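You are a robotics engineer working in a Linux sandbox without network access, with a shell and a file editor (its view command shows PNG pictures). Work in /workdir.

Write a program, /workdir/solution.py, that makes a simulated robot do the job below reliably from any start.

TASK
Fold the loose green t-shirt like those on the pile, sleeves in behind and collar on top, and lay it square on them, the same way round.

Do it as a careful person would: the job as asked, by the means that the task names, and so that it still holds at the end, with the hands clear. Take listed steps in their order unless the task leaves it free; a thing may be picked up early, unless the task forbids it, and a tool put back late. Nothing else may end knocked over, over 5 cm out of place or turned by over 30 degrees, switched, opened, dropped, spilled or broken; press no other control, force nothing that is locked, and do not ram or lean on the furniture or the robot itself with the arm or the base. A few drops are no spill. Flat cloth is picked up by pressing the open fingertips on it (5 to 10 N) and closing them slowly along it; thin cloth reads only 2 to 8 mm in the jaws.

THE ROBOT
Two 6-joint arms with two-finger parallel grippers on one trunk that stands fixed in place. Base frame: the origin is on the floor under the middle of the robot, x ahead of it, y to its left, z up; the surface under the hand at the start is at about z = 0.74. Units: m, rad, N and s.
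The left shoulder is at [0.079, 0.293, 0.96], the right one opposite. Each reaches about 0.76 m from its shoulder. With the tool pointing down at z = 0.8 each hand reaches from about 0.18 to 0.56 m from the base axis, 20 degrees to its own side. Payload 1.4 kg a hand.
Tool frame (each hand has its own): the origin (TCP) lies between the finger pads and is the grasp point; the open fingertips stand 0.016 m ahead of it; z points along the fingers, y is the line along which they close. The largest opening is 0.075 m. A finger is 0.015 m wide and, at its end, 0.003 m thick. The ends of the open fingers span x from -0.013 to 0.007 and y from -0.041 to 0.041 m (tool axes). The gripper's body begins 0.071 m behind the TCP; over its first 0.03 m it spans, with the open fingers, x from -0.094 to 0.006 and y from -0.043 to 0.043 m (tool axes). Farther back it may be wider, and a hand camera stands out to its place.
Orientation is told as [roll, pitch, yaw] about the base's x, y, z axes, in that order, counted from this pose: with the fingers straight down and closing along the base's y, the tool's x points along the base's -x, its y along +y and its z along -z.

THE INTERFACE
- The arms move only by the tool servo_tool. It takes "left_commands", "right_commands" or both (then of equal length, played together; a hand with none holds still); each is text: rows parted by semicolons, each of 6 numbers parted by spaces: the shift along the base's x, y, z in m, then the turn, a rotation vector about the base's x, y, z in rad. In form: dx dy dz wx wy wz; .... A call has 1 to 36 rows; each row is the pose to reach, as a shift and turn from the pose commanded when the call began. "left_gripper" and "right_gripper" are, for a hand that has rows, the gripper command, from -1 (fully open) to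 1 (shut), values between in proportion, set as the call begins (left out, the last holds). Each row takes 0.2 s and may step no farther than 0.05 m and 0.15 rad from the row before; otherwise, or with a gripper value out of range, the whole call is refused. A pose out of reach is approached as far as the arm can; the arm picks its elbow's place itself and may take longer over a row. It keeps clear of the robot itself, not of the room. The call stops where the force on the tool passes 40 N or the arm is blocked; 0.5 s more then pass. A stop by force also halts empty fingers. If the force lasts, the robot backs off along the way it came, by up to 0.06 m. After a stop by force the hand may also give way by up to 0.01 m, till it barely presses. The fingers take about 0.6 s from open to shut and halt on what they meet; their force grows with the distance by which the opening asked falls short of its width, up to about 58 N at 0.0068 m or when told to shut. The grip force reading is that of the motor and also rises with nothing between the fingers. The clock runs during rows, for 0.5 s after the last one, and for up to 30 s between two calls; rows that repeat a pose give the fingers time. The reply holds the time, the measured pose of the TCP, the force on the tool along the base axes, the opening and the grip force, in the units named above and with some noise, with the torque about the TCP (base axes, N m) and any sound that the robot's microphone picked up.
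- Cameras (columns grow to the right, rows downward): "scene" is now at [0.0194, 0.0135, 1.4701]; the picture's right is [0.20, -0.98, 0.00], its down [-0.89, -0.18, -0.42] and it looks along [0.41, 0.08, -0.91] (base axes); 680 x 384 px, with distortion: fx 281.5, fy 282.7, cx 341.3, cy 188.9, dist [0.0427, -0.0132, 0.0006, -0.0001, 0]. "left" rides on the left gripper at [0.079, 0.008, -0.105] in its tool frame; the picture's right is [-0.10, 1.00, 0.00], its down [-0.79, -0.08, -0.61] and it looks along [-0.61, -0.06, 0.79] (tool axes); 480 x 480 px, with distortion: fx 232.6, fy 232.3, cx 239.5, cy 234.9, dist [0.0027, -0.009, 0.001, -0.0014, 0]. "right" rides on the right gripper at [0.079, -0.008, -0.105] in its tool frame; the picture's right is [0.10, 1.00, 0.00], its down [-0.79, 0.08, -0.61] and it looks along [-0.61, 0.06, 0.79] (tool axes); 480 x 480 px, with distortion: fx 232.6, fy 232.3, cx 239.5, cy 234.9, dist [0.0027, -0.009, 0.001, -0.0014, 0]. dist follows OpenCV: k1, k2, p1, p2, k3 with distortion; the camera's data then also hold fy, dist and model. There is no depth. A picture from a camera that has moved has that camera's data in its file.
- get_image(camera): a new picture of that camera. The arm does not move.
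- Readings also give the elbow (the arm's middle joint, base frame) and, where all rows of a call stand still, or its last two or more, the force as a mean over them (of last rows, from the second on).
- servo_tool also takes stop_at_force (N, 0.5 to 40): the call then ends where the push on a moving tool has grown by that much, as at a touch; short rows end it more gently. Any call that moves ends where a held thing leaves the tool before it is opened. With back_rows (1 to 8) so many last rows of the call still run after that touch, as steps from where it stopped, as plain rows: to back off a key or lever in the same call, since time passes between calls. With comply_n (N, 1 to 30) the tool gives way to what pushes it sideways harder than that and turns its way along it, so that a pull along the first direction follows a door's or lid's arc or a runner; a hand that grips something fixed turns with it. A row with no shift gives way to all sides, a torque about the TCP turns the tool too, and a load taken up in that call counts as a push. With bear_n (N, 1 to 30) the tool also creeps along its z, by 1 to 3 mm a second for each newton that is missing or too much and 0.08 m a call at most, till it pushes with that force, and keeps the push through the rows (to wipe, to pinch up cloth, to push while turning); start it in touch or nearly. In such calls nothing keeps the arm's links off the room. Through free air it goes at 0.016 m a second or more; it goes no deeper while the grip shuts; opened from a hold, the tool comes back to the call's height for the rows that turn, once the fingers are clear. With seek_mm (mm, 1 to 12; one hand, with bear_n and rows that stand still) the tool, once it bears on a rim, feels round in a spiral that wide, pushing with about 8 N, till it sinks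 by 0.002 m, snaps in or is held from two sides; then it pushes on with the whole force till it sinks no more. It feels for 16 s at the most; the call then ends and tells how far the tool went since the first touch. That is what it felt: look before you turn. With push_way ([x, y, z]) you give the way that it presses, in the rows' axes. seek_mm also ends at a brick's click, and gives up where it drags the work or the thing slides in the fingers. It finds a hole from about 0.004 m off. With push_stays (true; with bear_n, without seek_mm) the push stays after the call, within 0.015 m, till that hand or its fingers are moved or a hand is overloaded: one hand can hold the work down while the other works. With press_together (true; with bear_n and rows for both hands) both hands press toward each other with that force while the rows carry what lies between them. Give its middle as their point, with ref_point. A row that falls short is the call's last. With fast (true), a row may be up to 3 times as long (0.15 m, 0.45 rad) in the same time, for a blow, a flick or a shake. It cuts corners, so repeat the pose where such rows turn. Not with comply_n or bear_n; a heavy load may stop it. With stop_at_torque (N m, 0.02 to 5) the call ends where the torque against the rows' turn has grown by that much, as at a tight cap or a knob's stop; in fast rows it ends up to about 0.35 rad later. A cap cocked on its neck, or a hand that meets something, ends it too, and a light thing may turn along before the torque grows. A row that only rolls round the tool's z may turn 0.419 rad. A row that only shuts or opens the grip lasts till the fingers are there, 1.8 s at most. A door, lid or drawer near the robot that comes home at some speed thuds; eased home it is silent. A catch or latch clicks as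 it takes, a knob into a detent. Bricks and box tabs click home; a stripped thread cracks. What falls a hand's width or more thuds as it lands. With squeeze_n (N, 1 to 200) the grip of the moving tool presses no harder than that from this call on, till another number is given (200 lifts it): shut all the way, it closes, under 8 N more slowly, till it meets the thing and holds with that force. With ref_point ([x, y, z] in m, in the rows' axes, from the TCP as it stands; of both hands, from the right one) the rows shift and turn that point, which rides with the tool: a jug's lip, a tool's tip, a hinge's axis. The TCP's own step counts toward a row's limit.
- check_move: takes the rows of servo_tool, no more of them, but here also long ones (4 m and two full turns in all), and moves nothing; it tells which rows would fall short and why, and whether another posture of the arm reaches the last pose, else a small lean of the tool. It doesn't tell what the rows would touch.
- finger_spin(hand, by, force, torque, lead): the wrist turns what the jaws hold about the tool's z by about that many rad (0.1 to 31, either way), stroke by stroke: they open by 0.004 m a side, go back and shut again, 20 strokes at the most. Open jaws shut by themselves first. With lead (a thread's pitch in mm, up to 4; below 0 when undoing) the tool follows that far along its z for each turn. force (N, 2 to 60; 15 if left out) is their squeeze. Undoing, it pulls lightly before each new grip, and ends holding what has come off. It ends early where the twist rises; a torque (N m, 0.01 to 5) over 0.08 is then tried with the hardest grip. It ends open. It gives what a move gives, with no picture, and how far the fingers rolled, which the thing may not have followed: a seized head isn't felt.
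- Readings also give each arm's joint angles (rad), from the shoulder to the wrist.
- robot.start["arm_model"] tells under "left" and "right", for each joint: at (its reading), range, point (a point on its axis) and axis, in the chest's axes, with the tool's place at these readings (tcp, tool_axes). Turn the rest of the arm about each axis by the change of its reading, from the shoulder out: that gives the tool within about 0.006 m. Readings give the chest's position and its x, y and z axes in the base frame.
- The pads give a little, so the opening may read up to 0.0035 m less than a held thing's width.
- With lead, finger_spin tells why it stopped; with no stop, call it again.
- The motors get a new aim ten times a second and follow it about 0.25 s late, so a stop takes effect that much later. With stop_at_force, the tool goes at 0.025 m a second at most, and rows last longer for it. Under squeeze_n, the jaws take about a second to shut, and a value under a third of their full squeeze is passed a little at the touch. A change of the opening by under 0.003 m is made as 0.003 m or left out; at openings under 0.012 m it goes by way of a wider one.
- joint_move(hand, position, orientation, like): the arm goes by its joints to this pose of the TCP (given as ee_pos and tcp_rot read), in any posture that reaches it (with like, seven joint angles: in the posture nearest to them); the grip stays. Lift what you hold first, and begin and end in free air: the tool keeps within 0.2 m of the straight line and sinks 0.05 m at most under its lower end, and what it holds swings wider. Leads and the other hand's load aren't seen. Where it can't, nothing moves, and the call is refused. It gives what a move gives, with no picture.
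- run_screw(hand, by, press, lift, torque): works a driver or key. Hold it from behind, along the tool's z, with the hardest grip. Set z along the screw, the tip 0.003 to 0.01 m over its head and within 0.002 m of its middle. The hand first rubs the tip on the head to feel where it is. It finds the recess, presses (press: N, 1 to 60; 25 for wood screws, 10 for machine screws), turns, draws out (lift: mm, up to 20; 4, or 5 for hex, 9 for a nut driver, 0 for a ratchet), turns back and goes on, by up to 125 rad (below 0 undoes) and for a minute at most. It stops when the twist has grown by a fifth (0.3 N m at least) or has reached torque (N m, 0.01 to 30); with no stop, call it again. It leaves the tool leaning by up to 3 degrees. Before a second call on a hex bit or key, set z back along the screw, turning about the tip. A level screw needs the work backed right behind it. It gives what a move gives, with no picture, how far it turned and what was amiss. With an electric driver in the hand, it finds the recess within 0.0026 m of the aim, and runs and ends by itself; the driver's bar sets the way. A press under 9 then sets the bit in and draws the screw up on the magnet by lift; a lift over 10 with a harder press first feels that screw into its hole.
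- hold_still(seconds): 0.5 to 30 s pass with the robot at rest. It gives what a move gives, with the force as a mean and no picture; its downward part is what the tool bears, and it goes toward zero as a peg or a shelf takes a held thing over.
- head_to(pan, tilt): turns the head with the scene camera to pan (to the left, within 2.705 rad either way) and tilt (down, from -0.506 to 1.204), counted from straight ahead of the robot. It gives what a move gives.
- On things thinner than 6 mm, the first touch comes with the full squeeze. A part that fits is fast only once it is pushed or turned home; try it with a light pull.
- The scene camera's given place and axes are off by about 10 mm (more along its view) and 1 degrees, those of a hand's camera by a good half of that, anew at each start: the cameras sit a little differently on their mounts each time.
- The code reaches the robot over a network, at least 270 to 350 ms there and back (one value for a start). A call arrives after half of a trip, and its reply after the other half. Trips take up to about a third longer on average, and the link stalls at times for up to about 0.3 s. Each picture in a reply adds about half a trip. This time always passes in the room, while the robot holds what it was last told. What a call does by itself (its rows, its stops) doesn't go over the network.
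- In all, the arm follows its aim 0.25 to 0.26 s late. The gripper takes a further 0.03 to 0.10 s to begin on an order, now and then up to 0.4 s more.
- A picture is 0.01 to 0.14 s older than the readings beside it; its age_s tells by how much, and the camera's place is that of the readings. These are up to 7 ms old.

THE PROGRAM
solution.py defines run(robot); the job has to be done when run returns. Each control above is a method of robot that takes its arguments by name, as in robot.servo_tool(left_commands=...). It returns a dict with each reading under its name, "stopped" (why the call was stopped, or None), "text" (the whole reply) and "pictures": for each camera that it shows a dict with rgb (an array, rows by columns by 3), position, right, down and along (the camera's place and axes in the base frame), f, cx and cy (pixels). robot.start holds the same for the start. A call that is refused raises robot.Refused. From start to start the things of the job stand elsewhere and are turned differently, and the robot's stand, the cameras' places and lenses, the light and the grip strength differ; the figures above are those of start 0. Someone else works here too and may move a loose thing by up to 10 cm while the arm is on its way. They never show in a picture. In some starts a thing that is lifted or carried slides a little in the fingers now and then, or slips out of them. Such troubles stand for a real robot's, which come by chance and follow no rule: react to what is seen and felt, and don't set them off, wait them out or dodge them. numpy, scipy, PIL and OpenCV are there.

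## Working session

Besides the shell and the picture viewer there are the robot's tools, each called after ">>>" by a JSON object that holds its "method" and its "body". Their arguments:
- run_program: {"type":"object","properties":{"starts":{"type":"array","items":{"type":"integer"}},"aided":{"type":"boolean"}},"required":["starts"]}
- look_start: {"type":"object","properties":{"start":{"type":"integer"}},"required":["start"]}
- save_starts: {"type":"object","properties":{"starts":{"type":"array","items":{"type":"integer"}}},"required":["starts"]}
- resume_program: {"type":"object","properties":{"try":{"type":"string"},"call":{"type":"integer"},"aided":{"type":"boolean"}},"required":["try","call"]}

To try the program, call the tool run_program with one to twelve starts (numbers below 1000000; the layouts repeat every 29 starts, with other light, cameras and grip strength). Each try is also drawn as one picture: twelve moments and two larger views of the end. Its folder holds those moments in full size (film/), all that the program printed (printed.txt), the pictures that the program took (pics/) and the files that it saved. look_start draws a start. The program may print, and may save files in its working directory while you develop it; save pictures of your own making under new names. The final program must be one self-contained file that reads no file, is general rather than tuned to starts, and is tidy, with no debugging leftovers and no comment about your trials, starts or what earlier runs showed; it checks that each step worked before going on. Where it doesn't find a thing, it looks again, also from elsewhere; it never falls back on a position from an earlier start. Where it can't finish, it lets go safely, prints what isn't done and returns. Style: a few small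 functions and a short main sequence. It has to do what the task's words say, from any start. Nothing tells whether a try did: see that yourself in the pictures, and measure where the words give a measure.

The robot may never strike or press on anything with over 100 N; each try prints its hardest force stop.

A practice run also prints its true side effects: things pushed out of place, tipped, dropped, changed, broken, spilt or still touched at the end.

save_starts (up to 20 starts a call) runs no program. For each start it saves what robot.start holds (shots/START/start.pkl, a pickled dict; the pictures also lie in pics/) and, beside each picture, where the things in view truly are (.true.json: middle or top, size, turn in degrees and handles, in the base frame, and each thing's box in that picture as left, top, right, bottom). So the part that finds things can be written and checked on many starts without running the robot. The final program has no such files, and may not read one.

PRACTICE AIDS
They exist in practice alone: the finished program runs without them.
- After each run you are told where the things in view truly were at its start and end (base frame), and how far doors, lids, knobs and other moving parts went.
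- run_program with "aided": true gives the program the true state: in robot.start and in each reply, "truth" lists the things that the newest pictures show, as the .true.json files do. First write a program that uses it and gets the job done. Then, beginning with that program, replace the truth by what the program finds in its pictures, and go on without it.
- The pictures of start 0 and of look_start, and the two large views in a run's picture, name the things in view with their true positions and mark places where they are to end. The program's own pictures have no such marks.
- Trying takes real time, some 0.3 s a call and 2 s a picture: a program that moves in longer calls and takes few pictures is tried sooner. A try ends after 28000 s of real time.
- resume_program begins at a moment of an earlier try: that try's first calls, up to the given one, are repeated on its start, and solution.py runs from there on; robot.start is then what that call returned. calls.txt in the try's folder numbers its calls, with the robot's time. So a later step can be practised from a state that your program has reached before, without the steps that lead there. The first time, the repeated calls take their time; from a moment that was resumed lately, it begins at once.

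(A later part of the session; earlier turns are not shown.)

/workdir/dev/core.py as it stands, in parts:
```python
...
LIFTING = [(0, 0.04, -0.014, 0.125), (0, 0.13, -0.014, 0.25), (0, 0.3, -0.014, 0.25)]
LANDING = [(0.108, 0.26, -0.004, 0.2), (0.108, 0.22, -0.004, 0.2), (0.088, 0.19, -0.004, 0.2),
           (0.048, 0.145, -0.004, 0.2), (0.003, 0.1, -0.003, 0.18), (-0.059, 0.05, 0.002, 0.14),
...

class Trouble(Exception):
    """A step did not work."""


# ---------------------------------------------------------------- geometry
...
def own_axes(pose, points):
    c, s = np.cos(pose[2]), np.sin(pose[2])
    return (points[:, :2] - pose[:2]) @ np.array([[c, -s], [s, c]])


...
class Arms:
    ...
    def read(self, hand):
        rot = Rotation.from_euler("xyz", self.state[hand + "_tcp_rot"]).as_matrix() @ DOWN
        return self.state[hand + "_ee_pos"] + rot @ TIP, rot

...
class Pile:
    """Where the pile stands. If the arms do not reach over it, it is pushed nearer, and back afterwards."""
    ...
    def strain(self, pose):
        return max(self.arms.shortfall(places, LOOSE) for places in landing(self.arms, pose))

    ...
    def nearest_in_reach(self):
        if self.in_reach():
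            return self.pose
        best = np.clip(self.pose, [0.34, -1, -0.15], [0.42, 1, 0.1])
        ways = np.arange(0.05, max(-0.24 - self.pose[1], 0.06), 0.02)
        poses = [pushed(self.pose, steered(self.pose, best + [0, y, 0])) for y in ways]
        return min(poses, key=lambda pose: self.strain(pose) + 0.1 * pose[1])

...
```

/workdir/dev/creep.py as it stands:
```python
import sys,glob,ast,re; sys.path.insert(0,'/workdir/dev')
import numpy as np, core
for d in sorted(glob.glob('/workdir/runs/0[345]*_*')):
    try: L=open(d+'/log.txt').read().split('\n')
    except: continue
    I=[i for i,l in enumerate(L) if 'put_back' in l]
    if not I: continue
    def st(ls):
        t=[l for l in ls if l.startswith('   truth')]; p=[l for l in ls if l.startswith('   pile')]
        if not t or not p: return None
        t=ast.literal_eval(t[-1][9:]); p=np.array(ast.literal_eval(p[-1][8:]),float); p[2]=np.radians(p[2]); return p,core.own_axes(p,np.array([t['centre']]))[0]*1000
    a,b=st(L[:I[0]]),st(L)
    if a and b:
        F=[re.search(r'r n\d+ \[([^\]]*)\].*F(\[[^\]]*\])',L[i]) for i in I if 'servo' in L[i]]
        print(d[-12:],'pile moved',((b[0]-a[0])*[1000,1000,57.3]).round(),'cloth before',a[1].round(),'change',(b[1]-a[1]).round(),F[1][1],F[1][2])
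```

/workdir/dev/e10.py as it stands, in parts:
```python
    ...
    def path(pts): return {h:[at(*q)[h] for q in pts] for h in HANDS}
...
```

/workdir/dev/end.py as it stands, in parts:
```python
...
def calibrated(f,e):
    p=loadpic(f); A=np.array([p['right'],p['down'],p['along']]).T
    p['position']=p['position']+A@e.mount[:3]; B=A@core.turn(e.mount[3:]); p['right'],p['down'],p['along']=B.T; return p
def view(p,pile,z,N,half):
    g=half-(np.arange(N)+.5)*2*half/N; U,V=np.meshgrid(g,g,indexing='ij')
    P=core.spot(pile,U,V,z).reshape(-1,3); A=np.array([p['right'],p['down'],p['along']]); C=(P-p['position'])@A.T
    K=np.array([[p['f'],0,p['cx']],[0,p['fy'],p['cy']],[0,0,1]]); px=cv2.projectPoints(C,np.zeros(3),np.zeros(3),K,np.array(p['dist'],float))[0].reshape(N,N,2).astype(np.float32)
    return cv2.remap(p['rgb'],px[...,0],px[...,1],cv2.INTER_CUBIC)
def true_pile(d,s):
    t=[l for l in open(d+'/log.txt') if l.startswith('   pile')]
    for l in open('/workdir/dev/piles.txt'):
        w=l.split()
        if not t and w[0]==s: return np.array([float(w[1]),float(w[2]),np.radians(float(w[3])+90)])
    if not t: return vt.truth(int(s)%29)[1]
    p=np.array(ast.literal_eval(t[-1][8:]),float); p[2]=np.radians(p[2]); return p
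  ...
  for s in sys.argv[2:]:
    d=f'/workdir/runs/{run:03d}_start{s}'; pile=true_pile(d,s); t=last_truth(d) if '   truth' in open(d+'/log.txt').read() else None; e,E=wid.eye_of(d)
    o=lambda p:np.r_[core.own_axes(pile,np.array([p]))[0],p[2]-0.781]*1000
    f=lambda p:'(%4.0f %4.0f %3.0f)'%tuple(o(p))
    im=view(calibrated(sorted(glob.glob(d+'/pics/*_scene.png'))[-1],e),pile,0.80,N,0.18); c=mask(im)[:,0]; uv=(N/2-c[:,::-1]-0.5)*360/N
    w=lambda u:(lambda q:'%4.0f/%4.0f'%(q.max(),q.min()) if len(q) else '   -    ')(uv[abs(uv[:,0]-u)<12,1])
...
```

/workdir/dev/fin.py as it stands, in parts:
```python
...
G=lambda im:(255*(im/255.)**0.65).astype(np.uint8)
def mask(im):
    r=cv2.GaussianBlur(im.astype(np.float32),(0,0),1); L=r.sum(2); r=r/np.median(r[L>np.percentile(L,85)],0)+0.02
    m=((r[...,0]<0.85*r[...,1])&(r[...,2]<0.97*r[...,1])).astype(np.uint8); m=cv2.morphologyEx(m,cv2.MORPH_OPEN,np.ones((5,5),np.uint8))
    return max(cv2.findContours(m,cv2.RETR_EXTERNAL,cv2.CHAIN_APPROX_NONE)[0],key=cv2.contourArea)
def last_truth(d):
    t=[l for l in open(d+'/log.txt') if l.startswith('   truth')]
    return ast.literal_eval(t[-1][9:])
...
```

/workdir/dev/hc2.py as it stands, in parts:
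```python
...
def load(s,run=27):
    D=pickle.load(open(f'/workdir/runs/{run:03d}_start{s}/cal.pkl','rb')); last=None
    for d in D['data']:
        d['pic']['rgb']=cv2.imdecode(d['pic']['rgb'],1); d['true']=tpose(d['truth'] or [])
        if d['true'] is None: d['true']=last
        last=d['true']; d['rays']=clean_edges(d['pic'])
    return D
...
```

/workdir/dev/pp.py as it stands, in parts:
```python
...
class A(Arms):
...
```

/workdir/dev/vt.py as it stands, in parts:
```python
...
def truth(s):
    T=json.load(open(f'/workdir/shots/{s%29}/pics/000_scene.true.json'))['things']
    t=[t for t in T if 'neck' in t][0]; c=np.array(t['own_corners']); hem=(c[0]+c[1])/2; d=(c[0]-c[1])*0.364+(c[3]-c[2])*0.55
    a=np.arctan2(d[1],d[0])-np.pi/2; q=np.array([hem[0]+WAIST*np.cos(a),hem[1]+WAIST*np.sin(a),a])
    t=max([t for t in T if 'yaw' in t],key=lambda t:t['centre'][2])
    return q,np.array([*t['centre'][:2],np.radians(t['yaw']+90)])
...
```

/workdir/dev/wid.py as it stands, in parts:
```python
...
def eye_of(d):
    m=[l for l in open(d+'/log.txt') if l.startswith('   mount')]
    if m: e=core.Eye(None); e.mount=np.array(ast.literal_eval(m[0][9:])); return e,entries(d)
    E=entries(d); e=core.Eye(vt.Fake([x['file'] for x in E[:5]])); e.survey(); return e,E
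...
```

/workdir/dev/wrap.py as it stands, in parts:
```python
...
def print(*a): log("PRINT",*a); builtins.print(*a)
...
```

>>> {"method": "run_program", "body": {"starts": [163,168,156,40,47,145,149,151,159,55,28,165], "aided": true}}

```text
start 163: the program ran to its end; ended at 212 s after 80 calls; force stops 0; side effects: none; picture: runs/052_start163/film.png
truly, at the start (base frame, m): green t-shirt middle [0.457, 0.045, 0.742], its own corners (two of the hem, then the upper outer ends) [[0.193, 0.221, 0.742], [0.202, -0.144, 0.743], [0.591, -0.226, 0.743], [0.577, 0.323, 0.743]], the middle of its top edge [0.681, 0.051, 0.742], 100% lying open; folded green t-shirt middle [0.295, -0.428, 0.771], turned -68.0 degrees; folded green t-shirt middle [0.287, -0.425, 0.75], turned -71.0 degrees
truly, at the end (base frame, m): green t-shirt middle [0.318, -0.432, 0.798], its own corners (two of the hem, then the upper outer ends) [[0.394, -0.36, 0.799], [0.393, -0.429, 0.796], [0.359, -0.372, 0.808], [0.377, -0.434, 0.796]], the middle of its top edge [0.431, -0.389, 0.776], 27% lying open; folded green t-shirt middle [0.317, -0.434, 0.771], turned -71.0 degrees; folded green t-shirt middle [0.309, -0.433, 0.75], turned -73.0 degrees

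start 168: the program ran to its end; ended at 222 s after 80 calls; force stops 0; side effects: none; picture: runs/052_start168/film.png
truly, at the start (base frame, m): green t-shirt middle [0.516, 0.067, 0.742], its own corners (two of the hem, then the upper outer ends) [[0.235, 0.215, 0.742], [0.282, -0.147, 0.743], [0.677, -0.189, 0.743], [0.607, 0.355, 0.743]], the middle of its top edge [0.738, 0.095, 0.742], 100% lying open; folded green t-shirt middle [0.46, -0.434, 0.771], turned -80.0 degrees; folded green t-shirt middle [0.453, -0.43, 0.75], turned -83.0 degrees
truly, at the end (base frame, m): green t-shirt middle [0.449, -0.449, 0.795], its own corners (two of the hem, then the upper outer ends) [[0.549, -0.42, 0.795], [0.551, -0.439, 0.796], [0.52, -0.424, 0.806], [0.493, -0.434, 0.787]], the middle of its top edge [0.563, -0.438, 0.784], 28% lying open; folded green t-shirt middle [0.449, -0.44, 0.771], turned -81.0 degrees; folded green t-shirt middle [0.444, -0.442, 0.75], turned -82.0 degrees

start 156: the program ran to its end; ended at 219 s after 79 calls; force stops 0; side effects: none; picture: runs/052_start156/film.png
truly, at the start (base frame, m): green t-shirt middle [0.487, 0.067, 0.742], its own corners (two of the hem, then the upper outer ends) [[0.212, 0.225, 0.742], [0.245, -0.138, 0.743], [0.638, -0.195, 0.742], [0.589, 0.351, 0.743]], the middle of its top edge [0.71, 0.087, 0.742], 100% lying open; folded green t-shirt middle [0.328, -0.374, 0.771], turned -56.0 degrees; folded green t-shirt middle [0.32, -0.373, 0.75], turned -58.0 degrees
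truly, at the end (base frame, m): green t-shirt middle [0.352, -0.369, 0.797], its own corners (two of the hem, then the upper outer ends) [[0.411, -0.275, 0.794], [0.438, -0.354, 0.786], [0.399, -0.304, 0.801], [0.382, -0.364, 0.799]], the middle of its top edge [0.454, -0.308, 0.779], 27% lying open; folded green t-shirt middle [0.348, -0.364, 0.771], turned -62.0 degrees; folded green t-shirt middle [0.34, -0.367, 0.75], turned -64.0 degrees

start 40: the program ran to its end; ended at 213 s after 79 calls; force stops 0; side effects: none; picture: runs/052_start40/film.png
truly, at the start (base frame, m): green t-shirt middle [0.487, 0.067, 0.742], its own corners (two of the hem, then the upper outer ends) [[0.212, 0.225, 0.742], [0.245, -0.138, 0.743], [0.638, -0.195, 0.742], [0.589, 0.351, 0.743]], the middle of its top edge [0.71, 0.087, 0.742], 100% lying open; folded green t-shirt middle [0.328, -0.374, 0.771], turned -56.0 degrees; folded green t-shirt middle [0.32, -0.373, 0.75], turned -58.0 degrees
truly, at the end (base frame, m): green t-shirt middle [0.354, -0.375, 0.799], its own corners (two of the hem, then the upper outer ends) [[0.416, -0.292, 0.795], [0.43, -0.354, 0.8], [0.375, -0.306, 0.816], [0.391, -0.364, 0.786]], the middle of its top edge [0.467, -0.326, 0.78], 27% lying open; folded green t-shirt middle [0.351, -0.369, 0.771], turned -62.0 degrees; folded green t-shirt middle [0.343, -0.371, 0.75], turned -64.0 degrees

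start 47: the program ran to its end; ended at 222 s after 79 calls; force stops 0; side effects: none; picture: runs/052_start47/film.png
truly, at the start (base frame, m): green t-shirt middle [0.457, 0.045, 0.742], its own corners (two of the hem, then the upper outer ends) [[0.193, 0.221, 0.742], [0.202, -0.144, 0.743], [0.591, -0.226, 0.743], [0.577, 0.323, 0.743]], the middle of its top edge [0.681, 0.051, 0.742], 100% lying open; folded green t-shirt middle [0.295, -0.428, 0.771], turned -68.0 degrees; folded green t-shirt middle [0.287, -0.425, 0.75], turned -71.0 degrees
truly, at the end (base frame, m): green t-shirt middle [0.312, -0.438, 0.798], its own corners (two of the hem, then the upper outer ends) [[0.394, -0.37, 0.786], [0.408, -0.429, 0.79], [0.353, -0.377, 0.803], [0.347, -0.439, 0.806]], the middle of its top edge [0.43, -0.4, 0.779], 27% lying open; folded green t-shirt middle [0.314, -0.437, 0.771], turned -71.0 degrees; folded green t-shirt middle [0.306, -0.437, 0.75], turned -73.0 degrees

start 145: the program ran to its end; ended at 220 s after 79 calls; force stops 0; side effects: none; picture: runs/052_start145/film.png
truly, at the start (base frame, m): green t-shirt middle [0.451, 0.04, 0.742], its own corners (two of the hem, then the upper outer ends) [[0.183, 0.209, 0.742], [0.201, -0.155, 0.743], [0.591, -0.227, 0.743], [0.564, 0.321, 0.743]], the middle of its top edge [0.675, 0.052, 0.742], 100% lying open; folded green t-shirt middle [0.274, -0.411, 0.771], turned -86.0 degrees; folded green t-shirt middle [0.268, -0.406, 0.75], turned -88.0 degrees
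truly, at the end (base frame, m): green t-shirt middle [0.301, -0.412, 0.799], its own corners (two of the hem, then the upper outer ends) [[0.396, -0.387, 0.79], [0.38, -0.397, 0.794], [0.363, -0.37, 0.803], [0.354, -0.431, 0.805]], the middle of its top edge [0.424, -0.404, 0.772], 26% lying open; folded green t-shirt middle [0.298, -0.414, 0.771], turned -85.0 degrees; folded green t-shirt middle [0.291, -0.414, 0.75], turned -87.0 degrees

start 149: the program ran to its end; ended at 230 s after 79 calls; force stops 0; side effects: none; picture: runs/052_start149/film.png
truly, at the start (base frame, m): green t-shirt middle [0.513, -0.018, 0.742], its own corners (two of the hem, then the upper outer ends) [[0.248, 0.156, 0.742], [0.259, -0.208, 0.743], [0.648, -0.288, 0.743], [0.631, 0.26, 0.743]], the middle of its top edge [0.737, -0.011, 0.742], 100% lying open
truly, at the end (base frame, m): green t-shirt middle [0.451, -0.469, 0.798], its own corners (two of the hem, then the upper outer ends) [[0.548, -0.411, 0.786], [0.559, -0.455, 0.79], [0.513, -0.434, 0.804], [0.482, -0.46, 0.796]], the middle of its top edge [0.556, -0.435, 0.785], 28% lying open; folded green t-shirt middle [0.447, -0.468, 0.771], turned -73.0 degrees; folded green t-shirt middle [0.439, -0.47, 0.75], turned -74.0 degrees

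start 151: the program ran to its end; ended at 224 s after 79 calls; force stops 0; side effects: none; picture: runs/052_start151/film.png
truly, at the start (base frame, m): green t-shirt middle [0.486, 0.037, 0.742], its own corners (two of the hem, then the upper outer ends) [[0.193, 0.158, 0.742], [0.272, -0.198, 0.743], [0.669, -0.203, 0.743], [0.55, 0.332, 0.743]], the middle of its top edge [0.704, 0.086, 0.742], 100% lying open; folded green t-shirt middle [0.365, -0.396, 0.771], turned -60.0 degrees; folded green t-shirt middle [0.357, -0.394, 0.75], turned -63.0 degrees
truly, at the end (base frame, m): green t-shirt middle [0.378, -0.405, 0.797], its own corners (two of the hem, then the upper outer ends) [[0.462, -0.344, 0.789], [0.448, -0.399, 0.794], [0.428, -0.329, 0.806], [0.425, -0.411, 0.804]], the middle of its top edge [0.483, -0.337, 0.78], 28% lying open; folded green t-shirt middle [0.38, -0.397, 0.771], turned -62.0 degrees; folded green t-shirt middle [0.372, -0.399, 0.75], turned -64.0 degrees

start 159: the program ran to its end; ended at 232 s after 81 calls; force stops 0; side effects: none; picture: runs/052_start159/film.png
truly, at the start (base frame, m): green t-shirt middle [0.47, -0.07, 0.742], its own corners (two of the hem, then the upper outer ends) [[0.201, 0.099, 0.742], [0.22, -0.265, 0.743], [0.61, -0.337, 0.743], [0.583, 0.211, 0.743]], the middle of its top edge [0.694, -0.058, 0.742], 100% lying open; folded green t-shirt middle [0.36, -0.545, 0.771], turned -101.0 degrees; folded green t-shirt middle [0.355, -0.538, 0.75], turned -104.0 degrees
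truly, at the end (base frame, m): green t-shirt middle [0.347, -0.554, 0.797], its own corners (two of the hem, then the upper outer ends) [[0.469, -0.525, 0.788], [0.43, -0.59, 0.795], [0.413, -0.544, 0.81], [0.415, -0.573, 0.798]], the middle of its top edge [0.462, -0.584, 0.775], 28% lying open; folded green t-shirt middle [0.342, -0.55, 0.771], turned -101.0 degrees; folded green t-shirt middle [0.338, -0.544, 0.75], turned -103.0 degrees

start 55: the program ran to its end; ended at 222 s after 79 calls; force stops 0; side effects: none; picture: runs/052_start55/film.png
truly, at the start (base frame, m): green t-shirt middle [0.46, 0.102, 0.742], its own corners (two of the hem, then the upper outer ends) [[0.167, 0.224, 0.742], [0.246, -0.132, 0.743], [0.643, -0.139, 0.743], [0.524, 0.397, 0.743]], the middle of its top edge [0.679, 0.15, 0.742], 100% lying open; folded green t-shirt middle [0.311, -0.365, 0.771], turned -71.0 degrees; folded green t-shirt middle [0.304, -0.362, 0.75], turned -74.0 degrees
truly, at the end (base frame, m): green t-shirt middle [0.317, -0.365, 0.798], its own corners (two of the hem, then the upper outer ends) [[0.393, -0.319, 0.799], [0.4, -0.362, 0.796], [0.365, -0.317, 0.811], [0.36, -0.367, 0.804]], the middle of its top edge [0.43, -0.34, 0.783], 27% lying open; folded green t-shirt middle [0.324, -0.363, 0.771], turned -74.0 degrees; folded green t-shirt middle [0.315, -0.363, 0.75], turned -75.0 degrees

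start 28: the program ran to its end; ended at 224 s after 81 calls; force stops 0; side effects: none; picture: runs/052_start28/film.png
truly, at the start (base frame, m): green t-shirt middle [0.455, 0.061, 0.742], its own corners (two of the hem, then the upper outer ends) [[0.183, 0.225, 0.742], [0.209, -0.138, 0.743], [0.601, -0.204, 0.743], [0.562, 0.344, 0.743]], the middle of its top edge [0.679, 0.077, 0.742], 100% lying open; folded green t-shirt middle [0.405, -0.43, 0.771], turned -69.0 degrees; folded green t-shirt middle [0.397, -0.427, 0.75], turned -71.0 degrees
truly, at the end (base frame, m): green t-shirt middle [0.42, -0.429, 0.798], its own corners (two of the hem, then the upper outer ends) [[0.502, -0.363, 0.794], [0.498, -0.394, 0.801], [0.451, -0.357, 0.81], [0.461, -0.411, 0.796]], the middle of its top edge [0.538, -0.401, 0.782], 27% lying open; folded green t-shirt middle [0.423, -0.428, 0.771], turned -70.0 degrees; folded green t-shirt middle [0.416, -0.428, 0.75], turned -72.0 degrees

start 165: the program ran to its end; ended at 223 s after 79 calls; force stops 0; side effects: none; picture: runs/052_start165/film.png
truly, at the start (base frame, m): green t-shirt middle [0.472, 0.137, 0.742], its own corners (two of the hem, then the upper outer ends) [[0.187, 0.277, 0.742], [0.244, -0.083, 0.743], [0.64, -0.114, 0.743], [0.554, 0.428, 0.743]], the middle of its top edge [0.693, 0.172, 0.742], 100% lying open; folded green t-shirt middle [0.472, -0.346, 0.771], turned -94.0 degrees; folded green t-shirt middle [0.467, -0.339, 0.75], turned -97.0 degrees
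truly, at the end (base frame, m): green t-shirt middle [0.459, -0.346, 0.797], its own corners (two of the hem, then the upper outer ends) [[0.565, -0.335, 0.788], [0.543, -0.386, 0.801], [0.513, -0.341, 0.806], [0.508, -0.356, 0.796]], the middle of its top edge [0.576, -0.364, 0.782], 27% lying open; folded green t-shirt middle [0.461, -0.349, 0.771], turned -95.0 degrees; folded green t-shirt middle [0.455, -0.345, 0.75], turned -97.0 degrees
```

```bash
cd /workdir/dev; python3 creep.py | grep 052_; python3 creep.py | grep -E "^/052"; for s in 163 168 156 40 47 145 149 151 159 55 28 165; do echo -n "$s: "; grep -E "^   hand|PRINT|overhang" ../runs/052_start$s/log.txt | sed 's/   hand \[[^]]*\]//' | tr '\n' ';' | tr -s ' '; echo; done; python3 end.py 52 163 168 156 40 47 145 149 151 159 55 28 165
```

```text
052_start145 pile moved [  8. -67.   0.] cloth before [4. 3.] change [-1. -1.]  0.292 -0.311  0.748 [-0.3, 1.7, -0.5]
052_start149 pile moved [  32. -144.   13.] cloth before [ 4. -2.] change [-0.  0.]  0.383 -0.376  0.743 [-1.8, 1.2, 1.4]
052_start151 pile moved [ 21. -42.   6.] cloth before [-6. -6.] change [0. 0.]  0.307 -0.318  0.745 [1.1, 2.1, -0.7]
052_start156 pile moved [ 38. -90.  12.] cloth before [ 2. -6.] change [-0. -1.]  0.294 -0.265  0.75  [0.0, 2.5, -1.1]
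052_start159 pile moved [ -19. -188.   -4.] cloth before [ 5. -2.] change [ 0. -1.]  0.37  -0.445  0.751 [-1.0, 1.7, 0.5]
052_start163 pile moved [ 20. -83.  12.] cloth before [1. 1.] change [0. 1.]  0.28  -0.328  0.747 [-0.8, 1.6, -0.2]
052_start165 pile moved [ -1. -46.  -1.] cloth before [-1.  3.] change [-1. -0.]  0.452 -0.236  0.752 [-2.2, 0.6, 0.2]
052_start168 pile moved [  12. -111.   11.] cloth before [-1. -9.] change [-1.  0.]  0.395 -0.343  0.746 [-0.2, 1.8, -0.6]
/052_start28 pile moved [ 20. -63.  10.] cloth before [-4.  1.] change [ 1. -1.]  0.349 -0.34   0.754 [0.9, 1.4, -0.3]
/052_start40 pile moved [ 40. -91.  11.] cloth before [ 1. -6.] change [-2. -1.]  0.298 -0.267  0.75  [0.6, 1.3, -1.9]
/052_start47 pile moved [ 21. -85.  12.] cloth before [-3.  0.] change [ 1. -1.]  0.279 -0.331  0.747 [0.7, 1.5, -1.4]
/052_start55 pile moved [ 12. -41.   5.] cloth before [-6. -1.] change [-1.  1.]  0.282 -0.266  0.75  [1.1, 2.4, -1.1]
/052_start28 pile moved [ 20. -63.  10.] cloth before [-4.  1.] change [ 1. -1.]  0.349 -0.34   0.754 [0.9, 1.4, -0.3]
/052_start40 pile moved [ 40. -91.  11.] cloth before [ 1. -6.] change [-2. -1.]  0.298 -0.267  0.75  [0.6, 1.3, -1.9]
/052_start47 pile moved [ 21. -85.  12.] cloth before [-3.  0.] change [ 1. -1.]  0.279 -0.331  0.747 [0.7, 1.5, -1.4]
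/052_start55 pile moved [ 12. -41.   5.] cloth before [-6. -1.] change [-1.  1.]  0.282 -0.266  0.75  [1.1, 2.4, -1.1]
163:  z [-3. 11.] y -0.0; z [-1. 11.] y 0.0; z [-0. 12.] y 0.0; overhang -0.0006; z [ 2. -11.] y -0.0; z [ 4. -10.] y 0.0; z [ 4. -11.] y 0.0; overhang 0.01;
168:  z [-1. 3.] y -0.0; z [ 1. 11.] y 1.0; z [-0. 12.] y -0.0; overhang -0.0013; z [ 0. -11.] y -0.0; z [ 2. -11.] y 0.0; z [ 3. -11.] y -0.0; overhang 0.0161;
156:  z [-6. 11.] y -0.0; z [-2. 10.] y 0.0; z [-2. 12.] y -0.0; overhang 0.0027; z [ 4. -11.] y 0.0; z [ 6. -9.] y 0.0; z [ 7. -9.] y -0.0; overhang 0.0074;
40:  z [-6. 10.] y -0.0; z [-2. 11.] y 0.0; z [-2. 11.] y 0.0; overhang 0.0031; z [ 3. -11.] y 1.0; z [ 7. -9.] y -0.0; z [ 7. -9.] y -0.0; overhang 0.013;
47:  z [-3. 11.] y -0.0; z [-0. 11.] y 0.0; z [-0. 12.] y 0.0; overhang -0.0035; z [ 1. -11.] y 1.0; z [ 4. -10.] y -0.0; z [ 5. -10.] y -0.0; overhang 0.0094;
145:  z [ 0. 11.] y 0.0; z [ 0. 11.] y -0.0; z [ 0. 12.] y 0.0; overhang -0.005; z [ 1. -11.] y 0.0; z [ 1. -11.] y 0.0; z [ 2. -12.] y 0.0; overhang 0.0055;
149:  z [ 2. -6.] y 0.0; z [ 0. 11.] y 0.0; z [ 0. 12.] y -0.0; overhang 0.0003; z [ 2. -11.] y -0.0; z [ 5. -14.] y 0.0; z [ 5. -12.] y -0.0; overhang 0.0049;
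151:  z [-5. 11.] y -0.0; z [-2. 11.] y 1.0; z [-2. 8.] y 0.0; overhang 0.002; z [ 4. -10.] y 0.0; z [ 6. -10.] y 0.0; z [ 6. -10.] y -0.0; overhang 0.008;
159:  z [1. 5.] y 0.0; z [ 2. 11.] y 0.0; z [ 2. 11.] y -0.0; overhang 0.0004; z [ -1. -11.] y 0.0; z [ -2. -11.] y -0.0; z [ -2. -11.] y 0.0; overhang 0.0091;
55:  z [-2. 11.] y -0.0; z [-1. 11.] y -0.0; z [-1. 12.] y -0.0; overhang 0.0017; z [ 2. -11.] y 0.0; z [ 4. -10.] y -0.0; z [ 4. -11.] y 0.0; overhang 0.005;
28:  z [-3. 10.] y -0.0; z [-0. 11.] y 0.0; z [-1. 12.] y -0.0; overhang -0.0001; z [ 3. -11.] y -0.0; z [ 4. -10.] y 1.0; z [ 5. -10.] y -0.0; overhang 0.006;
165:  z [ 1. 10.] y -0.0; z [ 1. 11.] y 0.0; z [ 1. 12.] y -0.0; overhang -0.0028; z [ -0. -12.] y -0.0; z [ -0. -11.] y 0.0; z [ -1. -12.] y 0.0; overhang 0.0067;
163 c (   2    2  17) top 44 neck ( 122    5  -5) hem (  97   45  18) (  73  -20  15) slv -64 | v@-80  127/-102 @0  129/ -96 @75  133/ -96 far 122
168 c (  -1   -9  14) top 39 neck ( 113  -16   3) hem ( 102    4  14) ( 101  -15  15) slv  -6 | v@-80  120/-112 @0  124/-112 @75  121/ -98 far 120
156 c (   1   -6  16) top 45 neck ( 120   -0  -2) hem (  97   49  13) (  84  -33   5) slv -45 | v@-80  121/-100 @0  124/-104 @75  129/-105 far 124
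 40 c (  -0   -7  18) top 41 neck ( 123  -16  -1) hem (  94   37  14) (  77  -24  19) slv -59 | v@-80  119/-107 @0  123/-114 @75  128/-116 far 123
 47 c (  -2   -0  17) top 43 neck ( 122   -3  -2) hem (  97   37   5) (  91  -23   9) slv -57 | v@-80  124/-104 @0  128/ -97 @75  131/-102 far 121
145 c (   3    2  18) top 45 neck ( 126   -1  -9) hem ( 100   18   9) (  83   10  13) slv -60 | v@-80  118/ -93 @0  121/ -91 @75  119/ -97 far 120
149 c (   4   -2  17) top 39 neck ( 114   -0   4) hem ( 113   25   5) ( 111  -20   9) slv -16 | v@-80  128/-105 @0  130/-110 @75  137/-103 far 130
151 c (  -6   -6  16) top 40 neck ( 119    5  -1) hem (  97    8   8) (  59  -34  13) slv -71 | v@-80  124/ -95 @0  127/-106 @75  130/-103 far 119
159 c (   6   -3  16) top 40 neck ( 124  -10  -6) hem ( 120   49   7) (  94  -22  14) slv -28 | v@-80  123/-103 @0  125/-112 @75  118/-104 far 127
 55 c (  -7    0  17) top 41 neck ( 108   -7   2) hem (  78   23  18) (  73  -20  15) slv -47 | v@-80  119/ -95 @0  123/ -98 @75  124/-100 far 113
 28 c (  -3    0  17) top 41 neck ( 117  -14   1) hem (  96   34  13) (  82    6  20) slv -54 | v@-80  128/ -98 @0  130/ -97 @75  130/ -93 far 122
165 c (  -2    3  16) top 42 neck ( 116   -5   1) hem ( 102   23   7) (  85  -30  20) slv -15 | v@-80  112/-101 @0  115/-105 @75  118/-109 far 111
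```

View /workdir/dev/m.png

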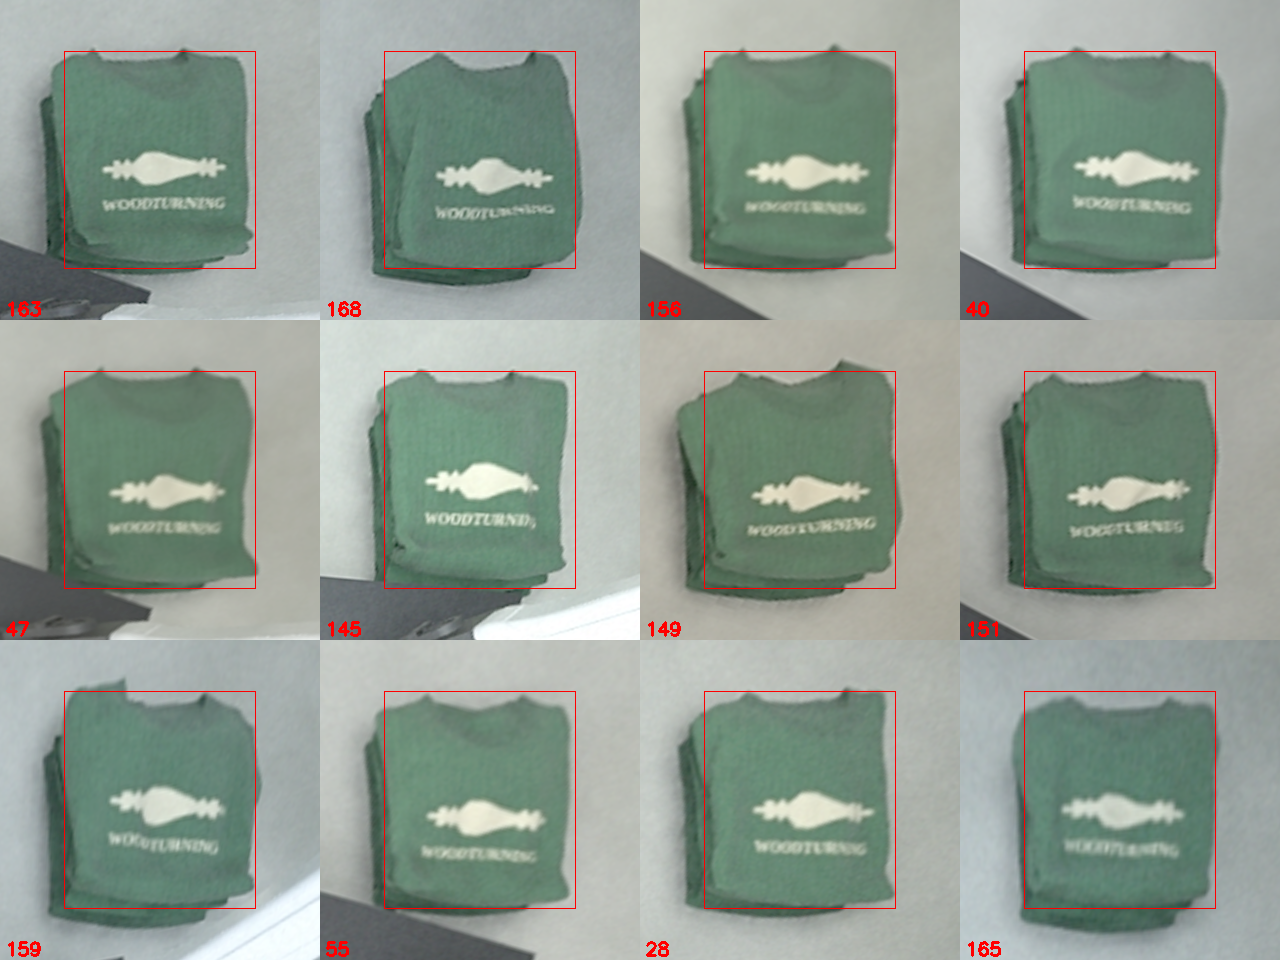

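```bash
cd /workdir/dev; cat > far.py <<'EOF'
import sys,glob; sys.path.insert(0,'/workdir/dev')
from end import *
run=int(sys.argv[1]); N=320; tiles=[]
for s in sys.argv[2:]:
    d=f'/workdir/runs/{run:03d}_start{s}'; pile=true_pile(d,s); t=last_truth(d); e,E=wid.eye_of(d); p=calibrated(sorted(glob.glob(d+'/pics/*_scene.png'))[-1],e)
    n=core.own_axes(pile,np.array([t['neck']]))[0]*1000; z=t['neck'][2]
    im=view(p,pile,z,N,0.18); c=mask(im)[:,0]; uv=(N/2-c[:,::-1]-0.5)*360/N
    top=lambda v0,v1:uv[(uv[:,1]>v0)&(uv[:,1]<v1),0].max()
    print(s,'neck',n.round(),'z',z,'outline at neck %.0f'%top(n[1]-8,n[1]+8),'tips L %.0f R %.0f'%(top(n[1]+30,n[1]+75),top(n[1]-75,n[1]-30)),'shoulders L %.0f R %.0f'%(top(n[1]+80,n[1]+90),top(n[1]-90,n[1]-80)))
    im=G(im); k=N/0.36; cv2.rectangle(im,(int(N/2-0.1075*k),int(N/2-0.122*k)),(int(N/2+0.1075*k),int(N/2+0.122*k)),(255,0,0),1)
    cv2.circle(im,(int(N/2-n[1]*k/1000),int(N/2-n[0]*k/1000)),2,(255,255,0),-1); cv2.putText(im,s,(5,N-5),0,0.6,(255,0,0),2); tiles.append(im)
cv2.imwrite('/workdir/dev/m.png',np.vstack([np.hstack(tiles[i:i+4]) for i in range(0,len(tiles),4)])[:,:,::-1])
EOF
python3 far.py 52 163 168 156 40 47 145 149 151 159 55 28 165; python3 - <<'EOF'
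import json
print(json.dumps(json.load(open('/workdir/shots/3/pics/000_scene.true.json')))[:1500])
EOF
```

```text
163 neck [122.   5.] z 0.776 outline at neck 119 tips L 130 R 132 shoulders L 124 R 124
168 neck [113. -16.] z 0.784 outline at neck 111 tips L 129 R 131 shoulders L 115 R 124
156 neck [120.  -0.] z 0.779 outline at neck 119 tips L 127 R 132 shoulders L 121 R 122
40 neck [123. -16.] z 0.78 outline at neck 120 tips L 130 R 124 shoulders L 119 R 115
47 neck [122.  -3.] z 0.779 outline at neck 119 tips L 129 R 130 shoulders L 118 R 121
145 neck [126.  -1.] z 0.772 outline at neck 122 tips L 136 R 134 shoulders L 125 R 129
149 neck [114.  -0.] z 0.785 outline at neck 113 tips L 127 R 139 shoulders L 109 R 133
151 neck [119.   5.] z 0.78 outline at neck 115 tips L 123 R 127 shoulders L 113 R 120
159 neck [124. -10.] z 0.775 outline at neck 121 tips L 148 R 136 shoulders L 145 R 121
55 neck [108.  -7.] z 0.783 outline at neck 106 tips L 121 R 120 shoulders L 113 R 112
28 neck [117. -14.] z 0.782 outline at neck 116 tips L 127 R 131 shoulders L 116 R 129
165 neck [116.  -5.] z 0.782 outline at neck 114 tips L 127 R 124 shoulders L 121 R 119
{"time_s": 0.0, "things": [{"name": "green t-shirt", "centre": [0.448, 0.156, 0.742], "corners": [[0.197, -0.037, 0.743], [0.587, -0.112, 0.743], [0.563, 0.436, 0.743], [0.181, 0.327, 0.742]], "top_z": 0.748, "own_corners": [[0.181, 0.327, 0.742], [0.197, -0.037, 0.743], [0.587, -0.112, 0.743], [0.563, 0.436, 0.743]], "lies_open": 1.0, "neck": [0.672, 0.166, 0.742], "box": [252, 58, 439, 246]}, {"name": "folded green t-shirt", "centre": [0.418, -0.345, 0.771], "size": [0.215, 0.244, 0.021], "yaw": -89.0, "tilt": 0, "foot_top_z": [0.761, 0.781], "box": [508, 150, 609, 262]}, {"name": "folded green t-shirt", "centre": [0.412, -0.339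, 0.75], "size": [0.215, 0.244, 0.021], "yaw": -91.0, "tilt": 0, "foot_top_z": [0.74, 0.761], "box": [499, 154, 588, 267]}]}
```

View /workdir/dev/m.png

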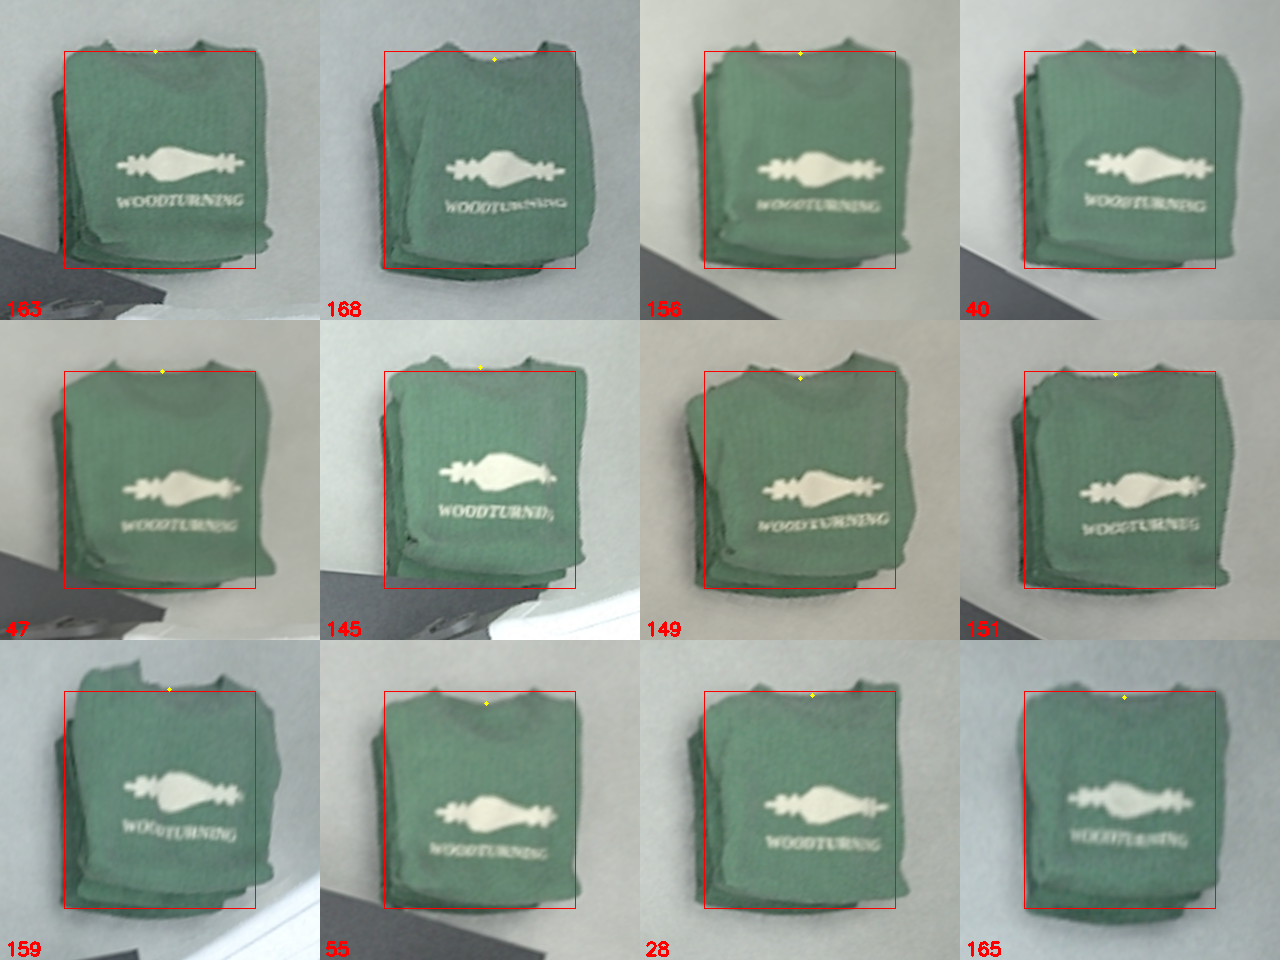

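```bash
cd /workdir/dev; cat > sr.py <<'EOF'
from pp import *
import core
arms=A((0,0,0)); L=core.LANDING
for n in range(29):
    _,p=vt.truth(n); P=Pile(arms,None,p); out=f"{n:2d} {p.round(3)}"
    for sh in (0,-0.005):
        core.LANDING=[(u+sh,*r) for u,*r in L]; g=P.nearest_in_reach(); out+=f" | {P.strain(p)*1000:4.0f} -> {(g-p).round(3)} {P.strain(g)*1000:3.0f}"
    print(out)
EOF
python3 sr.py
```

```text
 0 [ 0.274 -0.411  0.07 ] |   51 -> [0.015 0.046 0.   ]   3 |   65 -> [0.021 0.067 0.   ]   2
 1 [ 0.444 -0.317 -0.07 ] |    1 -> [0. 0. 0.]   1 |    1 -> [0. 0. 0.]   1
 2 [ 0.428 -0.303  0.227] |    2 -> [0. 0. 0.]   2 |    1 -> [0. 0. 0.]   1
 3 [ 0.418 -0.345  0.017] |    6 -> [0. 0. 0.]   6 |    3 -> [0. 0. 0.]   3
 4 [ 0.427 -0.472  0.367] |  146 -> [-0.007  0.13  -0.267]   2 |  145 -> [-0.007  0.13  -0.267]   2
 5 [ 0.416 -0.337  0.227] |    3 -> [0. 0. 0.]   3 |    1 -> [0. 0. 0.]   1
 6 [ 0.365 -0.396  0.524] |   48 -> [-0.007  0.05  -0.143]   1 |   49 -> [-0.007  0.05  -0.143]   1
 7 [ 0.423 -0.335  0.227] |    1 -> [0. 0. 0.]   1 |    2 -> [0. 0. 0.]   2
 8 [ 0.398 -0.412  0.524] |   83 -> [-0.008  0.07  -0.2  ]   2 |   84 -> [-0.008  0.07  -0.2  ]   2
 9 [ 0.316 -0.299 -0.087] |    1 -> [0. 0. 0.]   1 |    2 -> [0. 0. 0.]   2
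10 [ 0.402 -0.302  0.105] |    1 -> [0. 0. 0.]   1 |    2 -> [0. 0. 0.]   2
11 [ 0.328 -0.374  0.593] |   97 -> [-0.007  0.107 -0.298]  -0 |  116 -> [-0.005  0.127 -0.355]   1
12 [ 0.464 -0.288 -0.297] |   10 -> [0. 0. 0.]  10 |    6 -> [0. 0. 0.]   6
13 [ 0.288 -0.448  0.   ] |   62 -> [0.028 0.07  0.   ]   1 |   61 -> [0.028 0.07  0.   ]   1
14 [ 0.36  -0.545 -0.192] |  178 -> [0.    0.19  0.042]   1 |  175 -> [0.    0.19  0.042]   1
15 [ 0.395 -0.311 -0.297] |    1 -> [0. 0. 0.]   1 |    2 -> [0. 0. 0.]   2
16 [ 0.424 -0.391 -0.157] |   59 -> [-0.004  0.07   0.007]   1 |   56 -> [-0.004  0.07   0.007]   1
17 [ 0.4   -0.306 -0.122] |    2 -> [0. 0. 0.]   2 |    2 -> [0. 0. 0.]   2
18 [ 0.295 -0.428  0.384] |  165 -> [ 0.009  0.082 -0.23 ]   1 |  179 -> [ 0.009  0.082 -0.23 ]   3
19 [ 0.378 -0.414 -0.367] |   71 -> [0.    0.07  0.203]   1 |   67 -> [0.    0.07  0.203]   1
20 [ 0.472 -0.345 -0.07 ] |   43 -> [-0.015  0.047  0.   ]   2 |   39 -> [-0.015  0.047  0.   ]   1
21 [ 0.309 -0.29   0.157] |   -0 -> [0. 0. 0.]  -0 |   -0 -> [0. 0. 0.]  -0
22 [ 0.355 -0.37   0.175] |    1 -> [0. 0. 0.]   1 |    3 -> [0. 0. 0.]   3
23 [ 0.46  -0.434  0.175] |  108 -> [-0.04   0.09  -0.075]   4 |  106 -> [-0.04   0.09  -0.075]   2
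24 [ 0.411 -0.358 -0.017] |   15 -> [0. 0. 0.]  15 |   12 -> [0. 0. 0.]  12
25 [ 0.317 -0.401 -0.087] |   14 -> [0. 0. 0.]  14 |   12 -> [0. 0. 0.]  12
26 [ 0.311 -0.365  0.332] |   25 -> [ 0.005  0.046 -0.128]   1 |   40 -> [ 0.005  0.046 -0.128]   1
27 [ 0.358 -0.348 -0.209] |    1 -> [0. 0. 0.]   1 |    1 -> [0. 0. 0.]   1
28 [ 0.405 -0.43   0.367] |   91 -> [-0.     0.09  -0.263]   2 |   91 -> [-0.     0.09  -0.263]   2
```

```bash
cd /workdir/dev; python3 - <<'EOF'
s=open('core.py').read()
a=s.index("LANDING = ["); b=s.index("\n\n\nclass Trouble")
s=s[:a]+'''LANDING = [(0.103, 0.26, -0.004, 0.2), (0.103, 0.22, -0.004, 0.2), (0.083, 0.19, -0.004, 0.2),
           (0.043, 0.145, -0.004, 0.2), (-0.002, 0.1, -0.003, 0.18), (-0.064, 0.05, 0.002, 0.14),
           (-0.093, 0.035, 0.008, 0.05), (-0.093, 0.022, 0.012, 0)]'''+s[b:]
open('core.py','w').write(s)
EOF
python3 ks2.py | grep -v "\[\]"; cp core.py ../solution.py; cp core.py core_053.py
```

```text
(no output)
```

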